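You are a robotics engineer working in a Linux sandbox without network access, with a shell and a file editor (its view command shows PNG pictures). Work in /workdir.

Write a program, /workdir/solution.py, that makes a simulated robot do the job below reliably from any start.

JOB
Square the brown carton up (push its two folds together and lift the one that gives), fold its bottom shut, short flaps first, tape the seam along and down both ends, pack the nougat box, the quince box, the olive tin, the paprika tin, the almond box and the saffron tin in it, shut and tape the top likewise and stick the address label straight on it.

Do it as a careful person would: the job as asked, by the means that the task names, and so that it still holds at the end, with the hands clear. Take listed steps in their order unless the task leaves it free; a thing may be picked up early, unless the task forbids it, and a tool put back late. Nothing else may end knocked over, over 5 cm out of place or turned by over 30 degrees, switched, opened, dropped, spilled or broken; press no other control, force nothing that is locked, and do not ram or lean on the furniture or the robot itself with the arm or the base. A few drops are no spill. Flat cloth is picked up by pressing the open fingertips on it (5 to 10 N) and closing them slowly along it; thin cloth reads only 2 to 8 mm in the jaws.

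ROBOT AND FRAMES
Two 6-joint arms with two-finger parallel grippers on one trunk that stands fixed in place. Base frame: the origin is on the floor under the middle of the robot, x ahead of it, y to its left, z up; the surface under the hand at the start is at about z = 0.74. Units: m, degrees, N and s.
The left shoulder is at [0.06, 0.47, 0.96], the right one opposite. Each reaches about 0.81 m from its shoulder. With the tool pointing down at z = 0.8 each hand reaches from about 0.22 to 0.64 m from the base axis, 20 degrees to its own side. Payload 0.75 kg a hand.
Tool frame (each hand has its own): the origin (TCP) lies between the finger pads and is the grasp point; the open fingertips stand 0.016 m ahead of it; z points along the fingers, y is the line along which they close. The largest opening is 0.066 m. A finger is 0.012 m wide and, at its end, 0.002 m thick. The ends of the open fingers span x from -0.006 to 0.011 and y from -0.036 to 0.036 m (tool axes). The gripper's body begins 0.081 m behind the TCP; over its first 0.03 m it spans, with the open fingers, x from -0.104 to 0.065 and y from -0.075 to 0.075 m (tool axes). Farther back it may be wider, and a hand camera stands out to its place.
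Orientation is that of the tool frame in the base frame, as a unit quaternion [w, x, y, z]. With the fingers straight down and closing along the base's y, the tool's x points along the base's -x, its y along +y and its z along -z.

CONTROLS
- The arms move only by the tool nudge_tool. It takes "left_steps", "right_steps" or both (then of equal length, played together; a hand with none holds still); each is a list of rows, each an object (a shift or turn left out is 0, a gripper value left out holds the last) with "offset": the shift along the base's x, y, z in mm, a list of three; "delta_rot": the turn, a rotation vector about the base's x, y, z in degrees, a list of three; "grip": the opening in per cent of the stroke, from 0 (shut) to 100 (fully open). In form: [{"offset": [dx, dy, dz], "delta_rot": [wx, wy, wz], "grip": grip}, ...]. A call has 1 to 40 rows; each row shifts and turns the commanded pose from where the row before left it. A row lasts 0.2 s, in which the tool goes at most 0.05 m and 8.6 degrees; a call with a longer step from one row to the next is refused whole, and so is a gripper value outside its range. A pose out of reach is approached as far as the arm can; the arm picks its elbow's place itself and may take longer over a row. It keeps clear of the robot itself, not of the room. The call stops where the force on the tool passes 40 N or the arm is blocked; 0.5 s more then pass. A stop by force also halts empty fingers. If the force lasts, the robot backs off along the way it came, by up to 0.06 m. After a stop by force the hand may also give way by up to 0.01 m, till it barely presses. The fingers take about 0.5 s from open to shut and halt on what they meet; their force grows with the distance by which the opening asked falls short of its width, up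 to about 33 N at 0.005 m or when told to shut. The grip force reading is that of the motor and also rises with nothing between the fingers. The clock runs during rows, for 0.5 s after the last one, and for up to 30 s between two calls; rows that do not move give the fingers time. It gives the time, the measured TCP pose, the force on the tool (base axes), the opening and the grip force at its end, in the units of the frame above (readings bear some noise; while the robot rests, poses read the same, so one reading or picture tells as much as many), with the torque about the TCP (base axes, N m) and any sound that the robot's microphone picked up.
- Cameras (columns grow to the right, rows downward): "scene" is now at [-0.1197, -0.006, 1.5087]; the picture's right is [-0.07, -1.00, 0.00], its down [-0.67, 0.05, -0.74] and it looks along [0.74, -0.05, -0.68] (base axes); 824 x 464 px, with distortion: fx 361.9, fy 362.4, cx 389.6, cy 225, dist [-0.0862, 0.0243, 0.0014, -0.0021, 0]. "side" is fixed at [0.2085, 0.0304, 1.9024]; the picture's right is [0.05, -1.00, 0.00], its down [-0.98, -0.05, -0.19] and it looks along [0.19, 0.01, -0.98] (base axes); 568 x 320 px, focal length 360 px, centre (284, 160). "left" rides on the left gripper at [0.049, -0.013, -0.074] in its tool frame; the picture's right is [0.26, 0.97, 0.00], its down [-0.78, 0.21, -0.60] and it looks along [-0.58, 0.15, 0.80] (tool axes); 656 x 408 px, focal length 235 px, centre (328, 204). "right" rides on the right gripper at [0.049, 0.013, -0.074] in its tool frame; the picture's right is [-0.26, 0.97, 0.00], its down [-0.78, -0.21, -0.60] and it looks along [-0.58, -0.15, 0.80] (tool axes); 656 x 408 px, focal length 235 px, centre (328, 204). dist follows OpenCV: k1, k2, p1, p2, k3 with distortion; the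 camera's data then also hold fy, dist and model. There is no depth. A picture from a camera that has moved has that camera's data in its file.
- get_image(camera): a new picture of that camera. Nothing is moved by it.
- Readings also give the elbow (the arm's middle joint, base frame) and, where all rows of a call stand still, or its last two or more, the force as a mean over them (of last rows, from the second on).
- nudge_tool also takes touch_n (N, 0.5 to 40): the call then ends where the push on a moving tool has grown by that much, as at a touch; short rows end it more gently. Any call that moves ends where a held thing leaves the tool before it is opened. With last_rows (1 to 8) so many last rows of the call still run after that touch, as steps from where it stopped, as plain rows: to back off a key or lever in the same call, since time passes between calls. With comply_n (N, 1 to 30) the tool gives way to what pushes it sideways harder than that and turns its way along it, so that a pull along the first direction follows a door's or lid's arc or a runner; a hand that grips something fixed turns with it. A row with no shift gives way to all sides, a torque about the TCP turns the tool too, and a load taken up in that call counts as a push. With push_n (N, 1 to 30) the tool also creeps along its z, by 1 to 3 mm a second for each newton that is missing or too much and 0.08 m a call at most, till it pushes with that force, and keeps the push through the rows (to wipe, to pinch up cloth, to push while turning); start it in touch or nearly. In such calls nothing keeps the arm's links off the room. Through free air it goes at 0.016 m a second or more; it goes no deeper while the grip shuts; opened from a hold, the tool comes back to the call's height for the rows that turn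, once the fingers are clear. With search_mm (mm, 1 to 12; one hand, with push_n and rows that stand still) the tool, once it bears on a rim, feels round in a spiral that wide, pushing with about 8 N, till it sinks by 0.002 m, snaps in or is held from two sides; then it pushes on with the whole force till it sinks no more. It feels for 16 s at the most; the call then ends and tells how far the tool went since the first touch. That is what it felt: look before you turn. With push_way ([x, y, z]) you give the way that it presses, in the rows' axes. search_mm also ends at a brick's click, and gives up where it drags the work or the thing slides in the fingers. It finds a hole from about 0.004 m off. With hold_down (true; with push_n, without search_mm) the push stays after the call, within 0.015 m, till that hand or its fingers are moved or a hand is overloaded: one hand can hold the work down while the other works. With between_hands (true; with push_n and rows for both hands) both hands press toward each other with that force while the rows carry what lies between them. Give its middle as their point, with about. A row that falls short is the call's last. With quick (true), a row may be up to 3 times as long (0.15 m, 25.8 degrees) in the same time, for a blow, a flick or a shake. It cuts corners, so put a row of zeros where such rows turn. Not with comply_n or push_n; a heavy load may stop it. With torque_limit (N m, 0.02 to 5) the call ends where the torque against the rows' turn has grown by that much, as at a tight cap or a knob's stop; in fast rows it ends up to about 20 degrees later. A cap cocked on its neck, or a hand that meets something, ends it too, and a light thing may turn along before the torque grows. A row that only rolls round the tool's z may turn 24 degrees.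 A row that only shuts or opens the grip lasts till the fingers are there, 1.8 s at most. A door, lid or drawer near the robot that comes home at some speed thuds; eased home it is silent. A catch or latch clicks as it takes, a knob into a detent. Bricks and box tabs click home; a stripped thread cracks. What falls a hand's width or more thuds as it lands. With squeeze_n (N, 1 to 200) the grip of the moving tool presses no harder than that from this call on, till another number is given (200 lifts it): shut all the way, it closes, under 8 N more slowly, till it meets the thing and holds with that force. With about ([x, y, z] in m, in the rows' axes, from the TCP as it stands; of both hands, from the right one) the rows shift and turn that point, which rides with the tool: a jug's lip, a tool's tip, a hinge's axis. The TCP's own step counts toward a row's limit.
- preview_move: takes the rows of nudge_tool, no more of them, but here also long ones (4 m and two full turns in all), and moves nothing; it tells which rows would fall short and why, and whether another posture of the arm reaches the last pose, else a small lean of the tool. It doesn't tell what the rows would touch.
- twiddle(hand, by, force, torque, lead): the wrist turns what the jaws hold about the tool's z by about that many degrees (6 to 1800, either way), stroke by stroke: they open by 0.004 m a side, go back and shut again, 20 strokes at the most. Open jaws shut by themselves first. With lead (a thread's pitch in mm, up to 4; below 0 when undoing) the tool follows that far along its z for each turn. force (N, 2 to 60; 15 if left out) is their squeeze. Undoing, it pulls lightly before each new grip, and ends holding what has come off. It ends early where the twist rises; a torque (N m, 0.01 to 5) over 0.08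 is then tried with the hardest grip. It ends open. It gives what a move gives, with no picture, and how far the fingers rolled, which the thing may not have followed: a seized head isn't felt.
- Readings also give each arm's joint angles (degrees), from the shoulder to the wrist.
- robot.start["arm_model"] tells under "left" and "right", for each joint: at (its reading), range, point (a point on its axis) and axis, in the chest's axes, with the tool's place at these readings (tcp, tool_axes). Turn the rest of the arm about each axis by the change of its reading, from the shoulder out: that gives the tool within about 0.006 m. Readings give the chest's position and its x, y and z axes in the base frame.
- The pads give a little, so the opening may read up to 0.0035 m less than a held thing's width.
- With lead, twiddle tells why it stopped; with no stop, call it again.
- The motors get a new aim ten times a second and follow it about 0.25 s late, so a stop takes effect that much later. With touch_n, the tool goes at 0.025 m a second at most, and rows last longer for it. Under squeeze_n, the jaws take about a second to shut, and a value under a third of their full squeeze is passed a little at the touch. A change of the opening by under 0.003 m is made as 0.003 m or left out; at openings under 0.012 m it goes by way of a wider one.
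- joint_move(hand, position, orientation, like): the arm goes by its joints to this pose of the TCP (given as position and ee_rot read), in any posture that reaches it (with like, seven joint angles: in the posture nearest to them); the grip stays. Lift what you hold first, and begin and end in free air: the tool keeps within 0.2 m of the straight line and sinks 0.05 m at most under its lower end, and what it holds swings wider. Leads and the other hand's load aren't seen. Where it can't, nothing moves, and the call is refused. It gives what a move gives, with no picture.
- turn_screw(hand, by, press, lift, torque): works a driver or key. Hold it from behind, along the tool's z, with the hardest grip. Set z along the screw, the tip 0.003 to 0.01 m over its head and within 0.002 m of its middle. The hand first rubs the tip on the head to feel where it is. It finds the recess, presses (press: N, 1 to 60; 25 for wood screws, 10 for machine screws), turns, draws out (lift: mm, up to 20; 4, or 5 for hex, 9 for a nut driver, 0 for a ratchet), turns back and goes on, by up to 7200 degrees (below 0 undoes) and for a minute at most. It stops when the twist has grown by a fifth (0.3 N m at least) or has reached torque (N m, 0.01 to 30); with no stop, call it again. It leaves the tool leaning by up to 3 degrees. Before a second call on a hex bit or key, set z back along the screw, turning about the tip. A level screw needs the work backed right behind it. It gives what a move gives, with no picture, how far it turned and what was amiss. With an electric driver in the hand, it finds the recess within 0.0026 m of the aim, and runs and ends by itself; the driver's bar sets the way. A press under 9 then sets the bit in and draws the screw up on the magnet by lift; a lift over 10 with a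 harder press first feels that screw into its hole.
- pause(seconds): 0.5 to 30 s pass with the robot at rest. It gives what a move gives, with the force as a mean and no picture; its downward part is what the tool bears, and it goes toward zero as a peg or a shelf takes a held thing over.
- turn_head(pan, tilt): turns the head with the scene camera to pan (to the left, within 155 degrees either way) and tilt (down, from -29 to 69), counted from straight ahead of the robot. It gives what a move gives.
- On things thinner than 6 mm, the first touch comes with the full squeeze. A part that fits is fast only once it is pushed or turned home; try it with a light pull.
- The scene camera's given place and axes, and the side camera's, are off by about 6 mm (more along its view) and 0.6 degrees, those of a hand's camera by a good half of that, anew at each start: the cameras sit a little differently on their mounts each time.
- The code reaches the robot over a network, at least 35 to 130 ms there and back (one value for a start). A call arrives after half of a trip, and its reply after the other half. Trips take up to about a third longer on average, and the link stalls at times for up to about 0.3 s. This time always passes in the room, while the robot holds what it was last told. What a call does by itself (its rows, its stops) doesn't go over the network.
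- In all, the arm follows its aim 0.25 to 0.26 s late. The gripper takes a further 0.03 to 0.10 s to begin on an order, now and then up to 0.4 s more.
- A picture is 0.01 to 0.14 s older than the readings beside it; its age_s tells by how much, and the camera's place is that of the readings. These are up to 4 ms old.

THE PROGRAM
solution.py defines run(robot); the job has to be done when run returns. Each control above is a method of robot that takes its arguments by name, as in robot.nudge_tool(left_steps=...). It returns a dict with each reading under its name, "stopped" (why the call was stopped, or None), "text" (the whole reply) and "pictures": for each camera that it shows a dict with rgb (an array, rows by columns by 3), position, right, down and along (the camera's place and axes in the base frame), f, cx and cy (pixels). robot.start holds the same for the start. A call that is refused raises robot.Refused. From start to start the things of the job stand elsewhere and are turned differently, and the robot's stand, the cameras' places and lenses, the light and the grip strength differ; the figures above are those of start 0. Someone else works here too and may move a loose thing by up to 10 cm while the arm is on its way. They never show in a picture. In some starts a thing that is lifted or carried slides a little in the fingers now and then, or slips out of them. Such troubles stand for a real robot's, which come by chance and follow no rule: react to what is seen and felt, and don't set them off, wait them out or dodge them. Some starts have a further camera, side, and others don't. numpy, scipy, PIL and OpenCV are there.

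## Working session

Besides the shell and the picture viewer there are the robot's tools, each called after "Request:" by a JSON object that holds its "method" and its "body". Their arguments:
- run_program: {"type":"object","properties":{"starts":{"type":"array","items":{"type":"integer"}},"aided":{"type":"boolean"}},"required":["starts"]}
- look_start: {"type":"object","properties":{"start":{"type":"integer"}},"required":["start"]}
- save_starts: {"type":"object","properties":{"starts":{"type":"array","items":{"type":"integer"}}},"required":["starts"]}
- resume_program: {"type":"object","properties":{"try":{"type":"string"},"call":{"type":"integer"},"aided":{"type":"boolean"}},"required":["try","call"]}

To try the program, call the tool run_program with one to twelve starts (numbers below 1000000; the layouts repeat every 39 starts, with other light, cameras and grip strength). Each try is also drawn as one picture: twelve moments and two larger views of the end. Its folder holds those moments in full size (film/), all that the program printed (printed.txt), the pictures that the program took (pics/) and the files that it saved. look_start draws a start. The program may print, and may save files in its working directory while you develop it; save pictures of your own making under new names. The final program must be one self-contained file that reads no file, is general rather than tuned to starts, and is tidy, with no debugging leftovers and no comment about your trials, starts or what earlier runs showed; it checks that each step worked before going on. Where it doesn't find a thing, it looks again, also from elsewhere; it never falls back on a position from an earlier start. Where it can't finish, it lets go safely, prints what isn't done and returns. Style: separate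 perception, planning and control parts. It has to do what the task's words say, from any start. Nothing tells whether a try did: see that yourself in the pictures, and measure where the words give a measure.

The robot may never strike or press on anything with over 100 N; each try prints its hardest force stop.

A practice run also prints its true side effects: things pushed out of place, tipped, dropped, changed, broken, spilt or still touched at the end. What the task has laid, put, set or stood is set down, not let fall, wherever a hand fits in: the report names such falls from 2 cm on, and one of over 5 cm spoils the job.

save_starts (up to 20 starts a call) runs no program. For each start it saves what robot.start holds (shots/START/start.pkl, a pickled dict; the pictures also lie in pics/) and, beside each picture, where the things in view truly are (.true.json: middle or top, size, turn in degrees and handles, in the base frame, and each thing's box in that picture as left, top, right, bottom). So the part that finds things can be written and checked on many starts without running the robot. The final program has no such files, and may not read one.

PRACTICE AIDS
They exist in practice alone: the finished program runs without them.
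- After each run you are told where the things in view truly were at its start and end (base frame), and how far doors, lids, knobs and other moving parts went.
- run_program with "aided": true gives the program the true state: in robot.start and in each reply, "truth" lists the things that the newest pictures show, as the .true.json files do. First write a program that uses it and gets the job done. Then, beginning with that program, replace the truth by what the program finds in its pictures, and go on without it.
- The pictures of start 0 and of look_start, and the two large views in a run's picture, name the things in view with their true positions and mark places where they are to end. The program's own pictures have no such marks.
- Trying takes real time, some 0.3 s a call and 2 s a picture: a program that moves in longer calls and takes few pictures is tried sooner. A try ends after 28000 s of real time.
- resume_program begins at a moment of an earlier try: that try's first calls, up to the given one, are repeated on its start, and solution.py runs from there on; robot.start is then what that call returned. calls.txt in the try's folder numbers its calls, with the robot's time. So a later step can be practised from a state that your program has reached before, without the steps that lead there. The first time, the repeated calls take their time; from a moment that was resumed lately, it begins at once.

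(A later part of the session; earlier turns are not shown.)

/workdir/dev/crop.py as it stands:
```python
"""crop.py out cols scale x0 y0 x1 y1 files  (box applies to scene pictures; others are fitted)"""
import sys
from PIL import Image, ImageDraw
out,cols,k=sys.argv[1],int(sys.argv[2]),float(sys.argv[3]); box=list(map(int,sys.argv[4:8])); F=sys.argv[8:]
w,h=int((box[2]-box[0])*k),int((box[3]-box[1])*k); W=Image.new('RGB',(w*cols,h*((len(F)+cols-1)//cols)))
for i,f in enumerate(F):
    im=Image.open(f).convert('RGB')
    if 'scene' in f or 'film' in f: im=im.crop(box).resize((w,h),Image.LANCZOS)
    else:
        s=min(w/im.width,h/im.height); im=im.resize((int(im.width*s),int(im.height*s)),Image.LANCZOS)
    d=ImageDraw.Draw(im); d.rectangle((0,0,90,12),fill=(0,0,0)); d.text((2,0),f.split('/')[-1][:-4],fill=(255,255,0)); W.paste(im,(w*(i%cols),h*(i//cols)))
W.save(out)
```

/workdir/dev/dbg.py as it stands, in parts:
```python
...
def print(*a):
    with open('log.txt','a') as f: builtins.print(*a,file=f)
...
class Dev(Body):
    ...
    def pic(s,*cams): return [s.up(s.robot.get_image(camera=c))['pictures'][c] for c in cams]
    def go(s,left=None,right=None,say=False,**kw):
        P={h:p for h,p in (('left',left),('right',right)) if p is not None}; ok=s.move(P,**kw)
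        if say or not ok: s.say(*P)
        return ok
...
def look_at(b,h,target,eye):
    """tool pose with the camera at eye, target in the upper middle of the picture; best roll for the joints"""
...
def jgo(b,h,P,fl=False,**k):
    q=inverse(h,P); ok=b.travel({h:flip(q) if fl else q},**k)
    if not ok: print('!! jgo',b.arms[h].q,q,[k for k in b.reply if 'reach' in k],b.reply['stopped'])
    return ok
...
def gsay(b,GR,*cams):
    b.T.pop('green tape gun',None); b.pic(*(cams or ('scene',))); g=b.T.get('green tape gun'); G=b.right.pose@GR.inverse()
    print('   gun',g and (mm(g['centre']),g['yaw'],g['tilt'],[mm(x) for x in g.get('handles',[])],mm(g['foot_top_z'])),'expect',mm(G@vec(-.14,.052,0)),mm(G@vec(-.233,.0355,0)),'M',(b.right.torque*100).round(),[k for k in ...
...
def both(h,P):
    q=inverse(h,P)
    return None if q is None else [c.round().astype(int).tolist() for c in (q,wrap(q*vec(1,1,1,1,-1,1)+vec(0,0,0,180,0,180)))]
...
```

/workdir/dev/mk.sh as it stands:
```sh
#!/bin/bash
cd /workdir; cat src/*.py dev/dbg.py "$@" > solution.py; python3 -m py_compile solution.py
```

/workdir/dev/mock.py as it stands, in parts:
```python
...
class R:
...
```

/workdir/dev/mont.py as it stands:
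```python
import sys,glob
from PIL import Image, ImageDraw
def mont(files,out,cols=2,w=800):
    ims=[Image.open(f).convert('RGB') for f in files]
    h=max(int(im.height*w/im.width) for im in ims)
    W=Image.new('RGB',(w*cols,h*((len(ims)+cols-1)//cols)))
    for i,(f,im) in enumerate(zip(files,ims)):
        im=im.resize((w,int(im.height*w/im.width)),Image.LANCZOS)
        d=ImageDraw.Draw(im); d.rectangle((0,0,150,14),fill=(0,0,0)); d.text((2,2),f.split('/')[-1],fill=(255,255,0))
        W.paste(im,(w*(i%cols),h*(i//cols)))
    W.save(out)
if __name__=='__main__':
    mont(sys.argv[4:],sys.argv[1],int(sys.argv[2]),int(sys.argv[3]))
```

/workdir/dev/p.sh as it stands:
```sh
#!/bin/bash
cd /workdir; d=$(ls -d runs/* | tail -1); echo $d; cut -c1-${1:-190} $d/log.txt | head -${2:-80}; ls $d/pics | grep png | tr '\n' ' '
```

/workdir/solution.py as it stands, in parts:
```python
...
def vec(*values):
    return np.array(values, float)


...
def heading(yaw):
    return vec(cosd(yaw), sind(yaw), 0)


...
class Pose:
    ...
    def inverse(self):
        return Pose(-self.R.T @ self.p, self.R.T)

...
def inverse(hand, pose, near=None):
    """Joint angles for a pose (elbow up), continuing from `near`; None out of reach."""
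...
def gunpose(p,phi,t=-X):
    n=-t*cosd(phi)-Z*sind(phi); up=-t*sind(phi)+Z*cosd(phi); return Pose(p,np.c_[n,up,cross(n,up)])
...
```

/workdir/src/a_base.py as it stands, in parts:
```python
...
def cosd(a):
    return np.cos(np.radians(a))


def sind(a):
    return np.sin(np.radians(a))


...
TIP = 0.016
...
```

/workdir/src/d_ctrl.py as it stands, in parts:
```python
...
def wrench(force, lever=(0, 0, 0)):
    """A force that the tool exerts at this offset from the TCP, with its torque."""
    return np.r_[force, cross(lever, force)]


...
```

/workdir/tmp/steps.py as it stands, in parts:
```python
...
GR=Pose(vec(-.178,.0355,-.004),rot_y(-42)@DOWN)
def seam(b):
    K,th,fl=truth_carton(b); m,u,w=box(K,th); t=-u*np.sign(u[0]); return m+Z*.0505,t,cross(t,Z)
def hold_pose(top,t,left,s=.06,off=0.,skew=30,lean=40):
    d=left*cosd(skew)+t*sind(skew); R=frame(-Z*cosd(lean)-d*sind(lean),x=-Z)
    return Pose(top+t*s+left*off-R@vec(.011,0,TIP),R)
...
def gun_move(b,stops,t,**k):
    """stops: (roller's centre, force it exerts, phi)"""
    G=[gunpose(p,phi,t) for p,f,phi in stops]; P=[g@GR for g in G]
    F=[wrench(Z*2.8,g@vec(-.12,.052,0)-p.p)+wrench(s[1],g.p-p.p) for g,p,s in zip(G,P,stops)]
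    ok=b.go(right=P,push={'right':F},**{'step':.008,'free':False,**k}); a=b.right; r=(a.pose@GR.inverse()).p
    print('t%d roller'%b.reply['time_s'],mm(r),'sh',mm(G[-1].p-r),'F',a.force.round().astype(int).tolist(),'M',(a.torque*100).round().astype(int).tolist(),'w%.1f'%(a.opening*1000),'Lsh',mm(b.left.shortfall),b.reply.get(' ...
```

Request:
{"method": "resume_program", "body": {"try": "049_start17", "call": 228, "aided": true}}

```text
start 17: the program ran to its end; ended at 318 s after 12 calls; force stops 1, the hardest at 41 N; side effects: pc gun is still touched; picture: runs/050_start17/film.png
truly, at the start (base frame, m): brown carton middle [0.406, 0.068, 0.742], turned -90.0 degrees; nougat box middle [0.415, 0.449, 0.762], turned 79.0 degrees; brown carton inside top [0.363, 0.068, 0.813], turned -90.0 degrees; quince box middle [0.484, 0.383, 0.767], turned 79.0 degrees; olive tin middle [0.503, 0.485, 0.765], turned 79.0 degrees; paprika tin middle [0.56, 0.358, 0.77], turned 79.0 degrees; almond box middle [0.582, 0.469, 0.768], turned 79.0 degrees; saffron tin middle [0.634, 0.401, 0.762], turned 79.0 degrees; address label middle [0.437, -0.415, 0.815], turned -90.0 degrees; brown carton back bottom flap middle [0.322, -0.072, 0.751], turned to 0.0 degrees (shut 90.0, open 0.0); brown carton front bottom flap middle [0.322, 0.068, 0.742], turned to 0.0 degrees (shut 90.0, open 0.0); brown carton left bottom flap middle [0.326, 0.103, 0.748], turned to 0.0 degrees (shut 90.0, open 0.0); brown carton back wall middle [0.405, -0.072, 0.751], turned to 178.0 degrees (shut 90.0, open 0.0); brown carton left wall middle [0.406, 0.103, 0.748], turned to 2.0 degrees (shut 90.0, open 0.0); goods board middle [0.513, 0.43, 0.745], turned 79.0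 degrees; brown carton back top flap middle [0.489, -0.072, 0.751], turned to 0.0 degrees (shut 90.0, open 0.0)
truly, at the end (base frame, m): brown carton middle [0.379, 0.041, 0.858], turned -164.0 degrees; nougat box middle [0.415, 0.449, 0.762], turned 79.0 degrees; brown carton inside top [0.398, -0.027, 0.9], turned -164.0 degrees; quince box middle [0.484, 0.383, 0.767], turned 79.0 degrees; olive tin middle [0.503, 0.485, 0.765], turned 79.0 degrees; paprika tin middle [0.56, 0.358, 0.77], turned 79.0 degrees; almond box middle [0.582, 0.469, 0.768], turned 79.0 degrees; saffron tin middle [0.634, 0.401, 0.762], turned 79.0 degrees; address label middle [0.437, -0.415, 0.815], turned -90.0 degrees; green tape gun middle [0.332, -0.032, 1.066], turned 11.0 degrees; brown carton left bottom flap middle [0.463, -0.008, 0.903], turned to 90.0 degrees (shut 90.0, open 0.0); brown carton left wall middle [0.498, 0.0, 0.858], turned to 87.2 degrees (shut 90.0, open 0.0); brown carton front bottom flap middle [0.388, 0.007, 0.906], turned to 90.3 degrees (shut 90.0, open 0.0); brown carton left top flap middle [0.497, -0.001, 0.778], turned to 1.0 degrees (shut 90.0, open 0.0); brown carton right bottom flap middle [0.327, -0.049, 0.903], turned to 90.0 degrees (shut 90.0, open 0.0); brown carton front top flap middle [0.377, 0.048, 0.775], turned to -12.3 degrees (shut 90.0, open 0.0)
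truly, parts that move: brown carton back bottom flap turns from 90 (shut) to 0 (open) degrees: 0 at the start, 0 to 90.3 on the way, 90.3 at the end; brown carton front bottom flap turns from 90 (shut) to 0 (open) degrees: 0 at the start, 0 to 90.3 on the way, 90.3 at the end; brown carton left bottom flap turns from 90 (shut) to 0 (open) degrees: 0 at the start, 0 to 90 on the way, 90 at the end; brown carton back wall turns from 90 (shut) to 0 (open) degrees: 178 at the start, 90.6 to 178 on the way, 92.8 at the end; brown carton left wall turns from 90 (shut) to 0 (open) degrees: 2 at the start, 2 to 87.2 on the way, 87.2 at the end; brown carton back top flap turns from 90 (shut) to 0 (open) degrees: 0 at the start, 0 to 0 on the way, 0 at the end; brown carton right bottom flap turns from 90 (shut) to 0 (open) degrees: 90 at the start, 90 to 90 on the way, 90 at the end; brown carton right wall turns from 90 (shut) to 0 (open) degrees: 89.4 at the start, 87.2 to 89.4 on the way, 87.2 at the end
```

```bash
cd /workdir && dev/p.sh 400; python3 dev/mont.py tmp/a.png 2 656 runs/050_start17/pics/*left.png
```

```text
runs/050_start17
   K mid [365, -10, 859] u -163 v [-0.0, -0.0, -1.0] th 87.3 bb:90 fb:90 rb:90 err 1 7
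   K mid [362, -9, 859] u -165 v [0.0, 0.0, -1.0] th 87.3 bb:90 fb:90 ft:2 rb:90 err 1 7
!! jgo [49.4 27.1 81.2 13.5 63.1 33. ] [ 16.5  62.6  46.7  76.8 102.8   2.3] [] stopped in row 13 (left hand): the force on the tool passed its limit at 41 N (the readings are from after the stop); the commanded pose is now the measured one
t318 roller [356, -27, 924] sh [-20, 8, -2] F [3, 3, 3] M [17, -35, 4] w21.8 Lsh [7, 0, 2] 
   gun ([332, -32, 1066], 11.0, 88, [[268, -45, 1135]], [902, 1230]) expect [329, -34, 1070] [269, -50, 1141] M [ 17. -35.   4.] []
   K mid [395, -29, 858] u -164 v [0.0, -0.0, -1.0] th 87.2 fb:90 ft:-12 lb:90 lt:1 rb:90 err 1 7
['brown carton', 'nougat box', 'brown carton inside', 'quince box', 'olive tin', 'paprika tin', 'almond box', 'saffron tin', 'address label', 'green tape gun', 'brown carton left bottom flap', 'brown carton left wall', 'brown carton front bottom flap', 'brown carton left top flap', 'brown carton right bottom flap', 'brown carton front top flap']
267_scene.png 268_side.png 269_scene.png 271_side.png 272_scene.png 275_left.png 277_left.png 278_side.png 279_scene.png 
```

View /workdir/tmp/a.png

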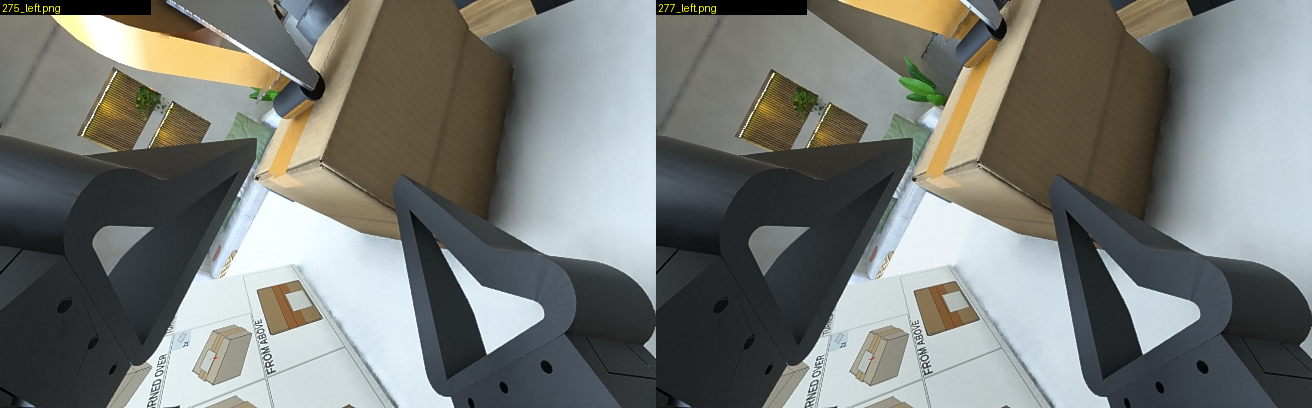

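```bash
cd /workdir && cat > tmp/e.py <<'E'
def run(robot):
    b=Dev(robot); top,t,left=seam(b)
    H=hold_pose(top,t,left,.05,.052,0,50); print(both('left',H))
    b.go(left=[b.left.goal,b.left.goal+Z*.015+left*.03,H+Z*.012],push={'left':0*Z}); top,t,left=seam(b); H=hold_pose(top,t,left,.05,.052,0,50)
    b.go(left=[H+Z*.004,H,H],push={'left':[0*Z,-Z*3,wrench(-Z*15,H.R[:,2]*TIP)]},free=False,say=True)
    gun_move(b,[(top+t*.03+Z*.012,-Z*4+t*2,58)],t); gun_move(b,[(top+t*.108+Z*.012,-Z*4+t*2,55)],t); seam(b)
    gun_move(b,[(top+t*.108+(t*sind(a)+Z*cosd(a))*.012,(-t*sind(a)*2-Z*cosd(a)*2-Z*2),50) for a in (30,60,90)],t); gsay(b,GR,'scene')
    gun_move(b,[(top+t*.12-Z*.055,-t*2-Z*2,50)],t); gsay(b,GR,'scene','left')
    for phi in (56,62,68,74):
        gun_move(b,[(top+t*(.108+max(.012,.024*sind(phi)-.012*cosd(phi)))-Z*.055,-t*3-Z*2,phi)],t,turn=2); gsay(b,GR,'scene')
    gun_move(b,[(top+t*.16-Z*.05,0*t,65)],t); gsay(b,GR,'scene','left'); seam(b)
E
dev/mk.sh tmp/steps.py tmp/e.py && python3 dev/mock.py 17 ".365,-.01,-163,-1" 049 2>&1| tail -1 | cut -c1-150; grep "\[\[" /tmp/mock/log.txt | head -1
```

```text
mock ok 12 calls 19 s hull {} []
[[56, 11, 117, 77, 13, -88], [56, 11, 117, -103, -13, 92]]
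```

```bash
cd /workdir && sed -i 's/hold_pose(top,t,left,.05,.052,0,50)/hold_pose(top,t,left,.04,.053,-15,45)/g' tmp/e.py && dev/mk.sh tmp/steps.py tmp/e.py && python3 dev/mock.py 17 ".365,-.01,-163,-1" 049 2>&1| tail -1 | cut -c1-150; grep "\[\[" /tmp/mock/log.txt | head -1
```

```text
mock ok 12 calls 20 s hull {} []
[[50, 15, 108, 57, 31, -81], [50, 15, 108, -123, -31, 99]]
```

Request:
{"method": "resume_program", "body": {"try": "049_start17", "call": 228, "aided": true}}

```text
start 17: the program crashed; ended at 320 s after 12 calls; force stops 0; side effects: pc gun is still touched; parcel front bottom is still touched; picture: runs/051_start17/film.png
truly, at the start (base frame, m): brown carton middle [0.406, 0.068, 0.742], turned -90.0 degrees; nougat box middle [0.415, 0.449, 0.762], turned 79.0 degrees; brown carton inside top [0.363, 0.068, 0.813], turned -90.0 degrees; quince box middle [0.484, 0.383, 0.767], turned 79.0 degrees; olive tin middle [0.503, 0.485, 0.765], turned 79.0 degrees; paprika tin middle [0.56, 0.358, 0.77], turned 79.0 degrees; almond box middle [0.582, 0.469, 0.768], turned 79.0 degrees; saffron tin middle [0.634, 0.401, 0.762], turned 79.0 degrees; address label middle [0.437, -0.415, 0.815], turned -90.0 degrees; brown carton back bottom flap middle [0.322, -0.072, 0.751], turned to 0.0 degrees (shut 90.0, open 0.0); brown carton front bottom flap middle [0.322, 0.068, 0.742], turned to 0.0 degrees (shut 90.0, open 0.0); brown carton left bottom flap middle [0.326, 0.103, 0.748], turned to 0.0 degrees (shut 90.0, open 0.0); brown carton back wall middle [0.405, -0.072, 0.751], turned to 178.0 degrees (shut 90.0, open 0.0); brown carton left wall middle [0.406, 0.103, 0.748], turned to 2.0 degrees (shut 90.0, open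 0.0); goods board middle [0.513, 0.43, 0.745], turned 79.0 degrees; brown carton back top flap middle [0.489, -0.072, 0.751], turned to 0.0 degrees (shut 90.0, open 0.0)
truly, at the end (base frame, m): brown carton middle [0.347, 0.058, 0.859], turned -165.0 degrees; nougat box middle [0.415, 0.449, 0.762], turned 79.0 degrees; brown carton inside top [0.366, -0.011, 0.901], turned -165.0 degrees; quince box middle [0.484, 0.383, 0.767], turned 79.0 degrees; olive tin middle [0.503, 0.485, 0.765], turned 79.0 degrees; paprika tin middle [0.56, 0.358, 0.77], turned 79.0 degrees; almond box middle [0.582, 0.469, 0.768], turned 79.0 degrees; saffron tin middle [0.634, 0.401, 0.762], turned 79.0 degrees; address label middle [0.437, -0.415, 0.815], turned -90.0 degrees; brown carton front bottom flap middle [0.356, 0.024, 0.907], turned to 90.3 degrees (shut 90.0, open 0.0); green tape gun middle [0.203, -0.051, 1.057], turned 15.0 degrees; brown carton right bottom flap middle [0.294, -0.032, 0.903], turned to 90.0 degrees (shut 90.0, open 0.0); brown carton back bottom flap middle [0.369, -0.047, 0.907], turned to 90.3 degrees (shut 90.0, open 0.0); brown carton right wall middle [0.26, -0.04, 0.859], turned to 87.2 degrees (shut 90.0, open 0.0); brown carton left bottom flap middle [0.431, 0.008, 0.903], turned to 90.0 degrees (shut 90.0, open 0.0); brown carton back wall middle [0.378, -0.082, 0.859], turned to 92.7 degrees (shut 90.0, open 0.0)
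truly, parts that move: brown carton back bottom flap turns from 90 (shut) to 0 (open) degrees: 0 at the start, 0 to 90.3 on the way, 90.3 at the end; brown carton front bottom flap turns from 90 (shut) to 0 (open) degrees: 0 at the start, 0 to 90.3 on the way, 90.3 at the end; brown carton left bottom flap turns from 90 (shut) to 0 (open) degrees: 0 at the start, 0 to 90 on the way, 90 at the end; brown carton back wall turns from 90 (shut) to 0 (open) degrees: 178 at the start, 92.7 to 178 on the way, 92.7 at the end; brown carton left wall turns from 90 (shut) to 0 (open) degrees: 2 at the start, 2 to 2 on the way, 2 at the end; brown carton back top flap turns from 90 (shut) to 0 (open) degrees: 0 at the start, 0 to 0 on the way, 0 at the end; brown carton right bottom flap turns from 90 (shut) to 0 (open) degrees: 90 at the start, 90 to 90 on the way, 90 at the end; brown carton right wall turns from 90 (shut) to 0 (open) degrees: 87.3 at the start, 87.2 to 87.3 on the way, 87.2 at the end
Traceback (most recent call last):
  File "solution.py", line 618, in run
    gun_move(b,[(top+t*.12-Z*.055,-t*2-Z*2,50)],t); gsay(b,GR,'scene','left')
    ~~~~~~~~^^^^^^^^^^^^^^^^^^^^^^^^^^^^^^^^^^^^^^
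  File "solution.py", line 609, in gun_move
    ok=b.go(right=P,push={'right':F},**{'step':.008,'free':False,**k}); a=b.right; r=(a.pose@GR.inverse()).p
  File "solution.py", line 456, in go
    P={h:p for h,p in (('left',left),('right',right)) if p is not None}; ok=s.move(P,**kw)
                                                                            ~~~~~~^^^^^^^^
  File "solution.py", line 360, in move
    return self.play({h: self.arms[h].joints_along(poses[h]) for h in paths}, loads, **options)
                         ~~~~~~~~~~~~~~~~~~~~~~~~~^^^^^^^^^^
  File "solution.py", line 293, in joints_along
    raise Failure(f"the {self.hand} arm does not reach {pose.p.round(3)}")
<run_path>.Failure: the right arm does not reach [ 0.2 -0.1  1. ]
```

```bash
cd /workdir && dev/p.sh 400
```

```text
runs/051_start17
   K mid [364, -11, 858] u -163 v [-0.0, -0.0, -1.0] th 87.3 bb:90 fb:90 lb:90 rb:90 err 1 7
[[50, 15, 108, 57, 31, -82], [50, 15, 108, -123, -31, 98]]
   K mid [362, -11, 858] u -165 v [-0.0, -0.0, -1.0] th 87.3 bb:90 fb:90 lb:90 rb:90 err 1 7
t312 l:[308, 33, 927] sh[1, 0, 2] F[-1, 0, 19] w65.8  
t315 roller [328, -15, 923] sh [6, -4, -2] F [3, 2, 2] M [10, -37, 3] w22.1 Lsh [2, 0, 2] 
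t318 roller [253, -35, 923] sh [5, -4, -2] F [2, 2, 3] M [3, -43, 3] w22.1 Lsh [2, 0, 2] 
   K mid [363, -12, 858] u -165 v [-0.0, -0.0, -1.0] th 87.3 bb:90 fb:90 lb:90 rb:90 err 1 7
t319 roller [254, -36, 921] sh [-7, -6, -12] F [0, -1, 4] M [-10, -38, -2] w22.1 Lsh [2, 0, 1] 
   gun ([203, -51, 1057], 15.0, 89, [[128, -71, 1112]], [903, 1210]) expect [201, -53, 1060] [130, -74, 1118] M [-10. -38.  -2.] []
268_scene.png 269_side.png 270_scene.png 272_side.png 273_scene.png 277_side.png 278_scene.png 280_scene.png 
```

```bash
cd /workdir && tail -1 runs/051_start17/calls.txt && cat > tmp/k.py <<'E'
import runpy,numpy as np
S=runpy.run_path('solution.py'); globals().update({k:v for k,v in S.items() if k!='print'})
for c,az in (((.363,-.012),195),((.39,-.02),195),((.39,-.05),195),((.39,-.02),185),((.39,-.02),205),((.41,-.04),190)):
  t=heading(az)
  for zt in (.909,.841):
    top=vec(*c,zt); o=[]
    for s,z,phi in ((-.135,-.055,60),(-.12,.02,60),(.12,.012,52),(.12,-.06,52),(.12,-.06,60),(.13,-.06,70)):
        q=inverse('right',gunpose(top+t*s+Z*z,phi,t)@GR); o.append('-' if q is None else '%d/%d/%d/%d'%tuple(q[2:]))
    print(c,az,zt,*o)
E
python3 tmp/k.py
```

```text
240 320.0 s get_image
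(0.363, -0.012) 195 0.909 77/49/41/76 69/40/49/88 122/3/17/129 132/25/2/107 125/45/14/90 118/46/28/93
(0.363, -0.012) 195 0.841 83/60/35/61 80/49/40/76 131/18/3/114 138/176/13/-43 132/111/11/23 125/72/21/65
(0.39, -0.02) 195 0.909 72/49/44/75 64/41/52/87 122/20/18/110 132/71/6/58 125/53/18/78 117/49/31/87
(0.39, -0.02) 195 0.841 79/59/38/62 75/49/43/75 131/64/7/65 138/154/14/-25 131/101/15/29 124/72/25/62
(0.39, -0.05) 195 0.909 78/52/45/70 71/44/52/82 127/25/20/104 137/72/9/56 129/56/21/74 121/52/34/83
(0.39, -0.05) 195 0.841 84/62/39/57 81/52/44/70 136/66/9/61 143/147/16/-20 137/100/17/28 129/73/27/58
(0.39, -0.02) 185 0.909 79/45/34/84 72/34/43/97 116/-30/20/169 125/-74/10/-145 120/0/10/143 114/30/21/116
(0.39, -0.02) 185 0.841 86/59/27/67 82/44/33/85 125/-70/10/-149 131/-138/15/-80 127/-177/3/-39 121/64/11/80
(0.39, -0.02) 205 0.909 62/51/55/70 55/45/62/81 124/51/32/69 134/77/25/40 126/63/34/57 116/55/45/71
(0.39, -0.02) 205 0.841 70/57/49/59 67/51/54/69 134/75/25/42 141/111/26/3 133/86/30/31 123/69/39/53
(0.41, -0.04) 190 0.909 74/49/42/76 67/40/50/88 122/8/17/124 131/50/3/81 125/47/15/87 117/47/29/92
(0.41, -0.04) 190 0.841 81/60/36/62 78/49/41/76 131/39/3/92 137/169/13/-38 131/107/12/25 124/72/22/64
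```

```bash
cd /workdir && cat > tmp/e.py <<'E'
def run(robot):
    b=Dev(robot); top,t,left=seam(b)
    gun_move(b,[(top+t*.123+Z*.012,t*2,55),(top+t*.125,t*1-Z*2,57)],t)
    gun_move(b,[(top+t*.123-Z*.015,-Z*2,58)],t); gsay(b,GR,'scene')
    gun_move(b,[(top+t*.123-Z*.055,-Z*2-t*2,60)],t); gsay(b,GR,'scene')
    for phi in (66,72):
        gun_move(b,[(top+t*(.108+max(.012,.024*sind(phi)-.012*cosd(phi)))-Z*.055,-t*3-Z*2,phi)],t,turn=2); gsay(b,GR,'scene')
    gun_move(b,[(top+t*.16-Z*.05,0*t,68)],t); gsay(b,GR,'scene','left'); seam(b)
E
dev/mk.sh tmp/steps.py tmp/e.py && python3 dev/mock.py 17 ".363,-.012,-165,-1" 051 2>&1| tail -1 | cut -c1-150
```

```text
mock ok 7 calls 8 s hull {} []
```

Request:
{"method": "resume_program", "body": {"try": "051_start17", "call": 240, "aided": true}}

```text
start 17: the program ran to its end; ended at 329 s after 16 calls; force stops 0; side effects: pc gun is still touched; parcel front bottom is still touched; picture: runs/052_start17/film.png
truly, at the start (base frame, m): brown carton middle [0.406, 0.068, 0.742], turned -90.0 degrees; nougat box middle [0.415, 0.449, 0.762], turned 79.0 degrees; brown carton inside top [0.363, 0.068, 0.813], turned -90.0 degrees; quince box middle [0.484, 0.383, 0.767], turned 79.0 degrees; olive tin middle [0.503, 0.485, 0.765], turned 79.0 degrees; paprika tin middle [0.56, 0.358, 0.77], turned 79.0 degrees; almond box middle [0.582, 0.469, 0.768], turned 79.0 degrees; saffron tin middle [0.634, 0.401, 0.762], turned 79.0 degrees; address label middle [0.437, -0.415, 0.815], turned -90.0 degrees; brown carton back bottom flap middle [0.322, -0.072, 0.751], turned to 0.0 degrees (shut 90.0, open 0.0); brown carton front bottom flap middle [0.322, 0.068, 0.742], turned to 0.0 degrees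 (shut 90.0, open 0.0); brown carton left bottom flap middle [0.326, 0.103, 0.748], turned to 0.0 degrees (shut 90.0, open 0.0); brown carton back wall middle [0.405, -0.072, 0.751], turned to 178.0 degrees (shut 90.0, open 0.0); brown carton left wall middle [0.406, 0.103, 0.748], turned to 2.0 degrees (shut 90.0, open 0.0); goods board middle [0.513, 0.43, 0.745], turned 79.0 degrees; brown carton back top flap middle [0.489, -0.072, 0.751], turned to 0.0 degrees (shut 90.0, open 0.0)
truly, at the end (base frame, m): brown carton middle [0.347, 0.058, 0.859], turned -165.0 degrees; nougat box middle [0.415, 0.449, 0.762], turned 79.0 degrees; brown carton inside top [0.366, -0.011, 0.901], turned -165.0 degrees; quince box middle [0.484, 0.383, 0.767], turned 79.0 degrees; olive tin middle [0.503, 0.485, 0.765], turned 79.0 degrees; paprika tin middle [0.56, 0.358, 0.77], turned 79.0 degrees; almond box middle [0.582, 0.469, 0.768], turned 79.0 degrees; saffron tin middle [0.634, 0.401, 0.762], turned 79.0 degrees; address label middle [0.437, -0.415, 0.815], turned -90.0 degrees; brown carton front bottom flap middle [0.356, 0.024, 0.907], turned to 90.3 degrees (shut 90.0, open 0.0); green tape gun middle [0.203, -0.057, 0.998], turned 3.0 degrees; brown carton right bottom flap middle [0.294, -0.032, 0.903], turned to 90.0 degrees (shut 90.0, open 0.0); brown carton back bottom flap middle [0.369, -0.047, 0.907], turned to 90.3 degrees (shut 90.0, open 0.0); brown carton right wall middle [0.26, -0.04, 0.859], turned to 87.3 degrees (shut 90.0, open 0.0); brown carton left bottom flap middle [0.431, 0.009, 0.903], turned to 90.0 degrees (shut 90.0, open 0.0); brown carton back wall middle [0.379, -0.082, 0.859], turned to 92.7 degrees (shut 90.0, open 0.0)
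truly, parts that move: brown carton back bottom flap turns from 90 (shut) to 0 (open) degrees: 0 at the start, 0 to 90.3 on the way, 90.3 at the end; brown carton front bottom flap turns from 90 (shut) to 0 (open) degrees: 0 at the start, 0 to 90.3 on the way, 90.3 at the end; brown carton left bottom flap turns from 90 (shut) to 0 (open) degrees: 0 at the start, 0 to 90 on the way, 90 at the end; brown carton back wall turns from 90 (shut) to 0 (open) degrees: 178 at the start, 92.7 to 178 on the way, 92.7 at the end; brown carton left wall turns from 90 (shut) to 0 (open) degrees: 2 at the start, 2 to 2 on the way, 2 at the end; brown carton back top flap turns from 90 (shut) to 0 (open) degrees: 0 at the start, 0 to 0 on the way, 0 at the end; brown carton right bottom flap turns from 90 (shut) to 0 (open) degrees: 90 at the start, 90 to 90 on the way, 90 at the end; brown carton right wall turns from 90 (shut) to 0 (open) degrees: 87.3 at the start, 87.2 to 87.3 on the way, 87.3 at the end
```

```bash
cd /workdir && dev/p.sh 400; python3 dev/crop.py tmp/a.png 3 2 230 30 470 230 $(ls runs/052_start17/pics/*scene.png | tail -6)
```

```text
runs/052_start17
   K mid [363, -12, 858] u -165 v [-0.0, -0.0, -1.0] th 87.2 bb:90 fb:90 lb:90 rb:90 err 1 7
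t321 roller [235, -49, 899] sh [7, 4, 10] F [-2, 0, -3] M [-7, 20, -5] w21.8 Lsh [2, 0, 1] 
t322 roller [237, -46, 887] sh [7, 1, 7] F [-3, -1, -3] M [-25, 43, -4] w21.8 Lsh [1, 0, 1] 
   gun ([212, -51, 1029], 12.0, 89, [[151, -65, 1100]], [864, 1193]) expect [210, -52, 1034] [150, -68, 1105] M [-25.  43.  -4.] []
t324 roller [233, -40, 856] sh [11, -4, -2] F [-8, -2, 4] M [-24, 55, -2] w21.8 Lsh [0, 0, 1] 
   gun ([211, -48, 996], 11.0, 88, [[154, -60, 1071]], [831, 1162]) expect [210, -48, 1003] [152, -65, 1076] M [-24.  55.  -2.] []
t325 roller [227, -37, 857] sh [15, -8, -3] F [-10, -4, 1] M [-25, 64, -11] w22.1 Lsh [1, 0, 1] 
   gun ([219, -43, 999], 7.0, 87, [[169, -51, 1080]], [832, 1166]) expect [218, -41, 1006] [168, -57, 1084] M [-25.  64. -11.] []
t327 roller [223, -35, 861] sh [17, -10, -7] F [-11, -4, 3] M [-22, 74, -10] w22.1 Lsh [1, 0, 1] 
   gun ([230, -38, 1004], -1.0, 86, [[190, -42, 1090]], [838, 1169]) expect [230, -35, 1010] [188, -50, 1094] M [-22.  74. -10.] []
t328 roller [206, -55, 856] sh [2, 1, 3] F [2, 4, -4] M [-7, 18, 2] w22.1 Lsh [1, 0, 2] 
   gun ([203, -57, 998], 3.0, 86, [[157, -63, 1081]], [831, 1165]) expect [202, -55, 1005] [154, -68, 1086] M [-7. 18.  2.] []
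   K mid [363, -12, 858] u -165 v [-0.0, -0.0, -1.0] th 87.3 bb:90 fb:90 lb:90 rb:90 err 1 7
281_scene.png 282_side.png 283_scene.png 286_scene.png 288_scene.png 290_scene.png 292_scene.png 294_scene.png 295_left.png 296_side.png 297_scene.png 
```

View /workdir/tmp/a.png

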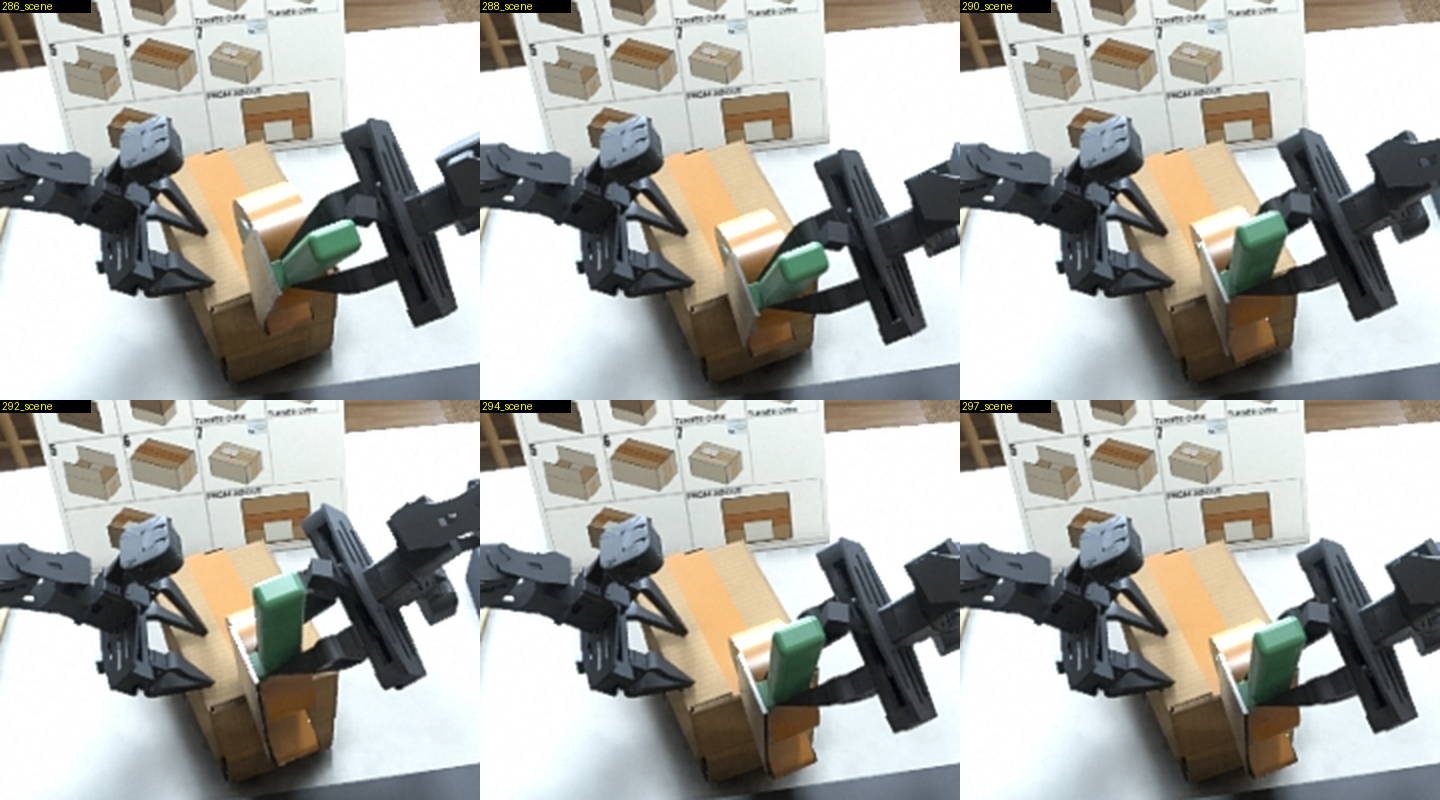

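```bash
cd /workdir && cat > tmp/e.py <<'E'
def run(robot):
    b=Dev(robot); top,t,left=seam(b)
    gun_move(b,[(top+t*.17-Z*.03-left*.04,0*t,68)],t); gsay(b,GR,'scene')
    gun_move(b,[(top+t*.15+Z*.03-left*.14,0*t,68)],t,step=.015); gsay(b,GR,'scene')
    b.go(left=[b.left.goal,b.left.goal+Z*.03+left*.03],push={'left':0*Z})
    top,t,left=seam(b); P=look_at(b,'left',top+t*.11-Z*.02,top+t*.22+left*.12+Z*.1); b.go(left=b.left.goal+Z*.08); jgo(b,'left',P+Z*.05); b.go(left=P); b.pic('left')
E
dev/mk.sh tmp/steps.py tmp/e.py && python3 dev/mock.py 17 ".363,-.012,-165,-1" 052 2>&1| tail -1 | cut -c1-150
```

```text
mock ok 7 calls 10 s hull {} []
```

Request:
{"method": "resume_program", "body": {"try": "052_start17", "call": 256, "aided": true}}

```text
start 17: the program ran to its end; ended at 342 s after 13 calls; force stops 0; side effects: pc gun is still touched; picture: runs/053_start17/film.png
truly, at the start (base frame, m): brown carton middle [0.406, 0.068, 0.742], turned -90.0 degrees; nougat box middle [0.415, 0.449, 0.762], turned 79.0 degrees; brown carton inside top [0.363, 0.068, 0.813], turned -90.0 degrees; quince box middle [0.484, 0.383, 0.767], turned 79.0 degrees; olive tin middle [0.503, 0.485, 0.765], turned 79.0 degrees; paprika tin middle [0.56, 0.358, 0.77], turned 79.0 degrees; almond box middle [0.582, 0.469, 0.768], turned 79.0 degrees; saffron tin middle [0.634, 0.401, 0.762], turned 79.0 degrees; address label middle [0.437, -0.415, 0.815], turned -90.0 degrees; brown carton back bottom flap middle [0.322, -0.072, 0.751], turned to 0.0 degrees (shut 90.0, open 0.0); brown carton front bottom flap middle [0.322, 0.068, 0.742], turned to 0.0 degrees (shut 90.0, open 0.0); brown carton left bottom flap middle [0.326, 0.103, 0.748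], turned to 0.0 degrees (shut 90.0, open 0.0); brown carton back wall middle [0.405, -0.072, 0.751], turned to 178.0 degrees (shut 90.0, open 0.0); brown carton left wall middle [0.406, 0.103, 0.748], turned to 2.0 degrees (shut 90.0, open 0.0); goods board middle [0.513, 0.43, 0.745], turned 79.0 degrees; brown carton back top flap middle [0.489, -0.072, 0.751], turned to 0.0 degrees (shut 90.0, open 0.0)
truly, at the end (base frame, m): brown carton middle [0.347, 0.059, 0.859], turned -165.0 degrees; nougat box middle [0.415, 0.449, 0.762], turned 79.0 degrees; brown carton inside top [0.366, -0.01, 0.901], turned -165.0 degrees; quince box middle [0.484, 0.383, 0.767], turned 79.0 degrees; olive tin middle [0.503, 0.485, 0.765], turned 79.0 degrees; paprika tin middle [0.56, 0.358, 0.77], turned 79.0 degrees; almond box middle [0.582, 0.469, 0.768], turned 79.0 degrees; saffron tin middle [0.634, 0.401, 0.762], turned 79.0 degrees; address label middle [0.437, -0.415, 0.815], turned -90.0 degrees; green tape gun middle [0.254, -0.186, 1.083], turned 6.0 degrees; brown carton right wall middle [0.26, -0.04, 0.859], turned to 87.3 degrees (shut 90.0, open 0.0); brown carton right bottom flap middle [0.294, -0.032, 0.903], turned to 90.0 degrees (shut 90.0, open 0.0); brown carton front bottom flap middle [0.356, 0.024, 0.907], turned to 90.3 degrees (shut 90.0, open 0.0); brown carton right top flap middle [0.259, -0.039, 0.779], turned to 0.0 degrees (shut 90.0, open 0.0); brown carton back bottom flap middle [0.369, -0.047, 0.907], turned to 90.3 degrees (shut 90.0, open 0.0); brown carton back wall middle [0.378, -0.081, 0.859], turned to 92.7 degrees (shut 90.0, open 0.0)
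truly, parts that move: brown carton back bottom flap turns from 90 (shut) to 0 (open) degrees: 0 at the start, 0 to 90.3 on the way, 90.3 at the end; brown carton front bottom flap turns from 90 (shut) to 0 (open) degrees: 0 at the start, 0 to 90.3 on the way, 90.3 at the end; brown carton left bottom flap turns from 90 (shut) to 0 (open) degrees: 0 at the start, 0 to 90 on the way, 90 at the end; brown carton back wall turns from 90 (shut) to 0 (open) degrees: 178 at the start, 92.7 to 178 on the way, 92.7 at the end; brown carton left wall turns from 90 (shut) to 0 (open) degrees: 2 at the start, 2 to 2 on the way, 2 at the end; brown carton back top flap turns from 90 (shut) to 0 (open) degrees: 0 at the start, 0 to 0 on the way, 0 at the end; brown carton right bottom flap turns from 90 (shut) to 0 (open) degrees: 90 at the start, 90 to 90 on the way, 90 at the end; brown carton right wall turns from 90 (shut) to 0 (open) degrees: 87.2 at the start, 87.2 to 87.3 on the way, 87.3 at the end
```

```bash
cd /workdir && dev/p.sh 400; python3 dev/crop.py tmp/a.png 3 2 230 30 500 230 $(ls runs/053_start17/pics/*scene.png | tail -3 | head -2) runs/053_start17/pics/*left.png
```

```text
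runs/053_start17
   K mid [363, -12, 858] u -165 v [-0.0, -0.0, -1.0] th 87.3 bb:90 fb:90 lb:90 rb:90 err 1 7
t331 roller [210, -96, 876] sh [0, 1, 3] F [0, 3, -4] M [-4, 12, -7] w22.1 Lsh [1, 0, 1] 
   gun ([206, -98, 1018], 3.0, 86, [[160, -104, 1101]], [851, 1184]) expect [206, -97, 1025] [157, -109, 1105] M [-4. 12. -7.] []
t333 roller [255, -185, 938] sh [0, -2, 1] F [-1, 0, -7] M [-6, 12, -4] w22.1 Lsh [1, 0, 1] 
   gun ([253, -186, 1081], 5.0, 87, [[208, -193, 1164]], [914, 1247]) expect [252, -186, 1088] [204, -199, 1168] M [-6. 12. -4.] []
   K mid [363, -11, 858] u -165 v [-0.0, 0.0, -1.0] th 87.3 bb:90 fb:90 lb:90 rb:90 err 1 7
299_scene.png 300_side.png 301_scene.png 303_scene.png 305_scene.png 307_side.png 308_scene.png 312_left.png 
```

View /workdir/tmp/a.png

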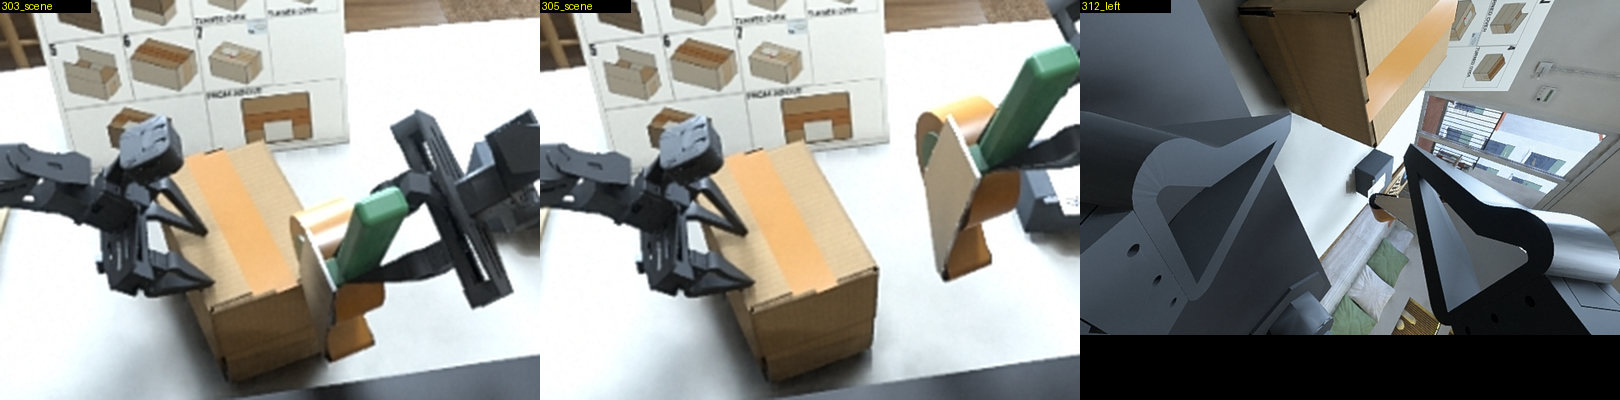

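```bash
cd /workdir && python3 - <<'E'
from PIL import Image
import numpy as np
W=Image.new('RGB',(1500,500))
def g(im): return Image.fromarray((255*(np.array(im.convert('RGB'))/255.)**.6).astype('uint8'))
W.paste(g(Image.open('runs/053_start17/pics/312_left.png').crop((230,0,450,220)).resize((500,500),Image.LANCZOS)),(0,0))
W.paste(g(Image.open('runs/053_start17/pics/305_scene.png').crop((315,135,415,235)).resize((500,500),Image.LANCZOS)),(500,0))
W.paste(g(Image.open('runs/050_start17/pics/277_left.png').crop((240,0,460,220)).resize((500,500),Image.LANCZOS)),(1000,0))
W.save('tmp/a.png')
E
```

```text
(no output)
```

View /workdir/tmp/a.png

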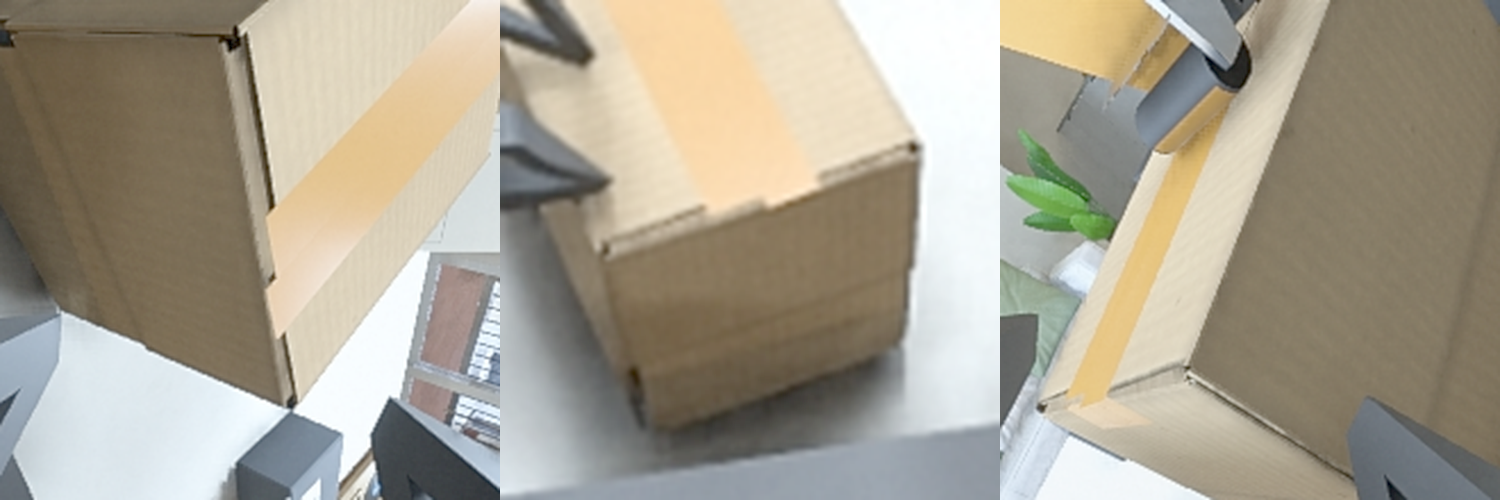

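```bash
cd /workdir && cat > tmp/k.py <<'E'
import runpy,numpy as np
S=runpy.run_path('solution.py'); globals().update({k:v for k,v in S.items() if k!='print'})
for c,az in (((.363,-.012),195),((.385,-.02),205),((.385,-.02),212),((.385,-.02),220),((.385,-.05),212),((.385,-.05),225)):
  t=heading(az)
  for zt in (.909,.841):
    top=vec(*c,zt); o=[]
    for s,z,phi in ((-.135,-.055,60),(-.12,.02,60),(.0,.012,50),(.12,.012,38),(.12,-.055,38),(.13,-.055,60)):
        q=inverse('right',gunpose(top+t*s+Z*z,phi,t)@GR); o.append('-' if q is None else '%d/%d/%d/%d/%d'%tuple(q[1:]))
    print(c,az,zt,*o)
E
python3 tmp/k.py
```

```text
(0.363, -0.012) 195 0.909 25/77/49/41/76 20/69/40/49/88 -4/110/43/21/81 -19/133/-84/16/-147 -11/141/-129/21/-100 -11/126/38/14/97
(0.363, -0.012) 195 0.841 29/83/60/35/61 22/80/49/40/76 0/118/78/15/44 -11/141/-130/21/-99 1/145/-150/35/-76 -4/133/109/9/25
(0.385, -0.02) 205 0.909 32/64/51/54/70 28/56/45/62/80 -2/107/59/37/56 -28/140/75/12/39 -19/148/139/18/-26 -13/127/62/33/60
(0.385, -0.02) 205 0.841 36/71/58/48/59 29/68/51/53/69 2/116/76/32/35 -19/148/140/18/-26 -4/153/159/36/-48 -5/135/86/29/33
(0.385, -0.02) 212 0.909 37/56/51/62/68 33/48/47/69/77 0/105/61/47/49 -29/141/77/31/28 -21/149/106/31/-4 -12/126/63/45/51
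(0.385, -0.02) 212 0.841 39/65/57/55/57 33/62/52/61/66 4/113/73/42/32 -20/149/107/32/-5 -5/155/131/42/-35 -4/134/78/40/30
(0.385, -0.02) 220 0.909 42/46/52/71/66 40/36/49/79/76 2/101/62/58/43 -27/139/75/52/20 -18/147/89/49/-1 -9/123/62/58/43
(0.385, -0.02) 220 0.841 44/56/55/64/56 38/53/52/70/64 7/109/70/53/29 -18/147/89/49/-1 -3/152/105/52/-26 -1/130/71/52/26
(0.385, -0.05) 212 0.909 32/64/53/62/63 28/57/49/69/73 -4/109/62/50/46 -35/144/74/37/29 -26/153/98/36/0 -16/130/63/49/48
(0.385, -0.05) 212 0.841 36/72/59/56/52 29/69/54/61/62 0/117/73/45/29 -26/153/99/36/0 -9/159/123/45/-32 -8/138/76/44/28
(0.385, -0.05) 225 0.909 41/49/53/76/60 38/40/52/84/70 2/102/62/67/37 -26/138/71/70/13 -17/146/77/65/-3 -9/123/59/69/36
(0.385, -0.05) 225 0.841 43/59/56/69/51 36/56/54/75/59 6/110/67/62/25 -17/146/77/65/-4 -3/151/87/62/-25 -2/130/64/62/22
```

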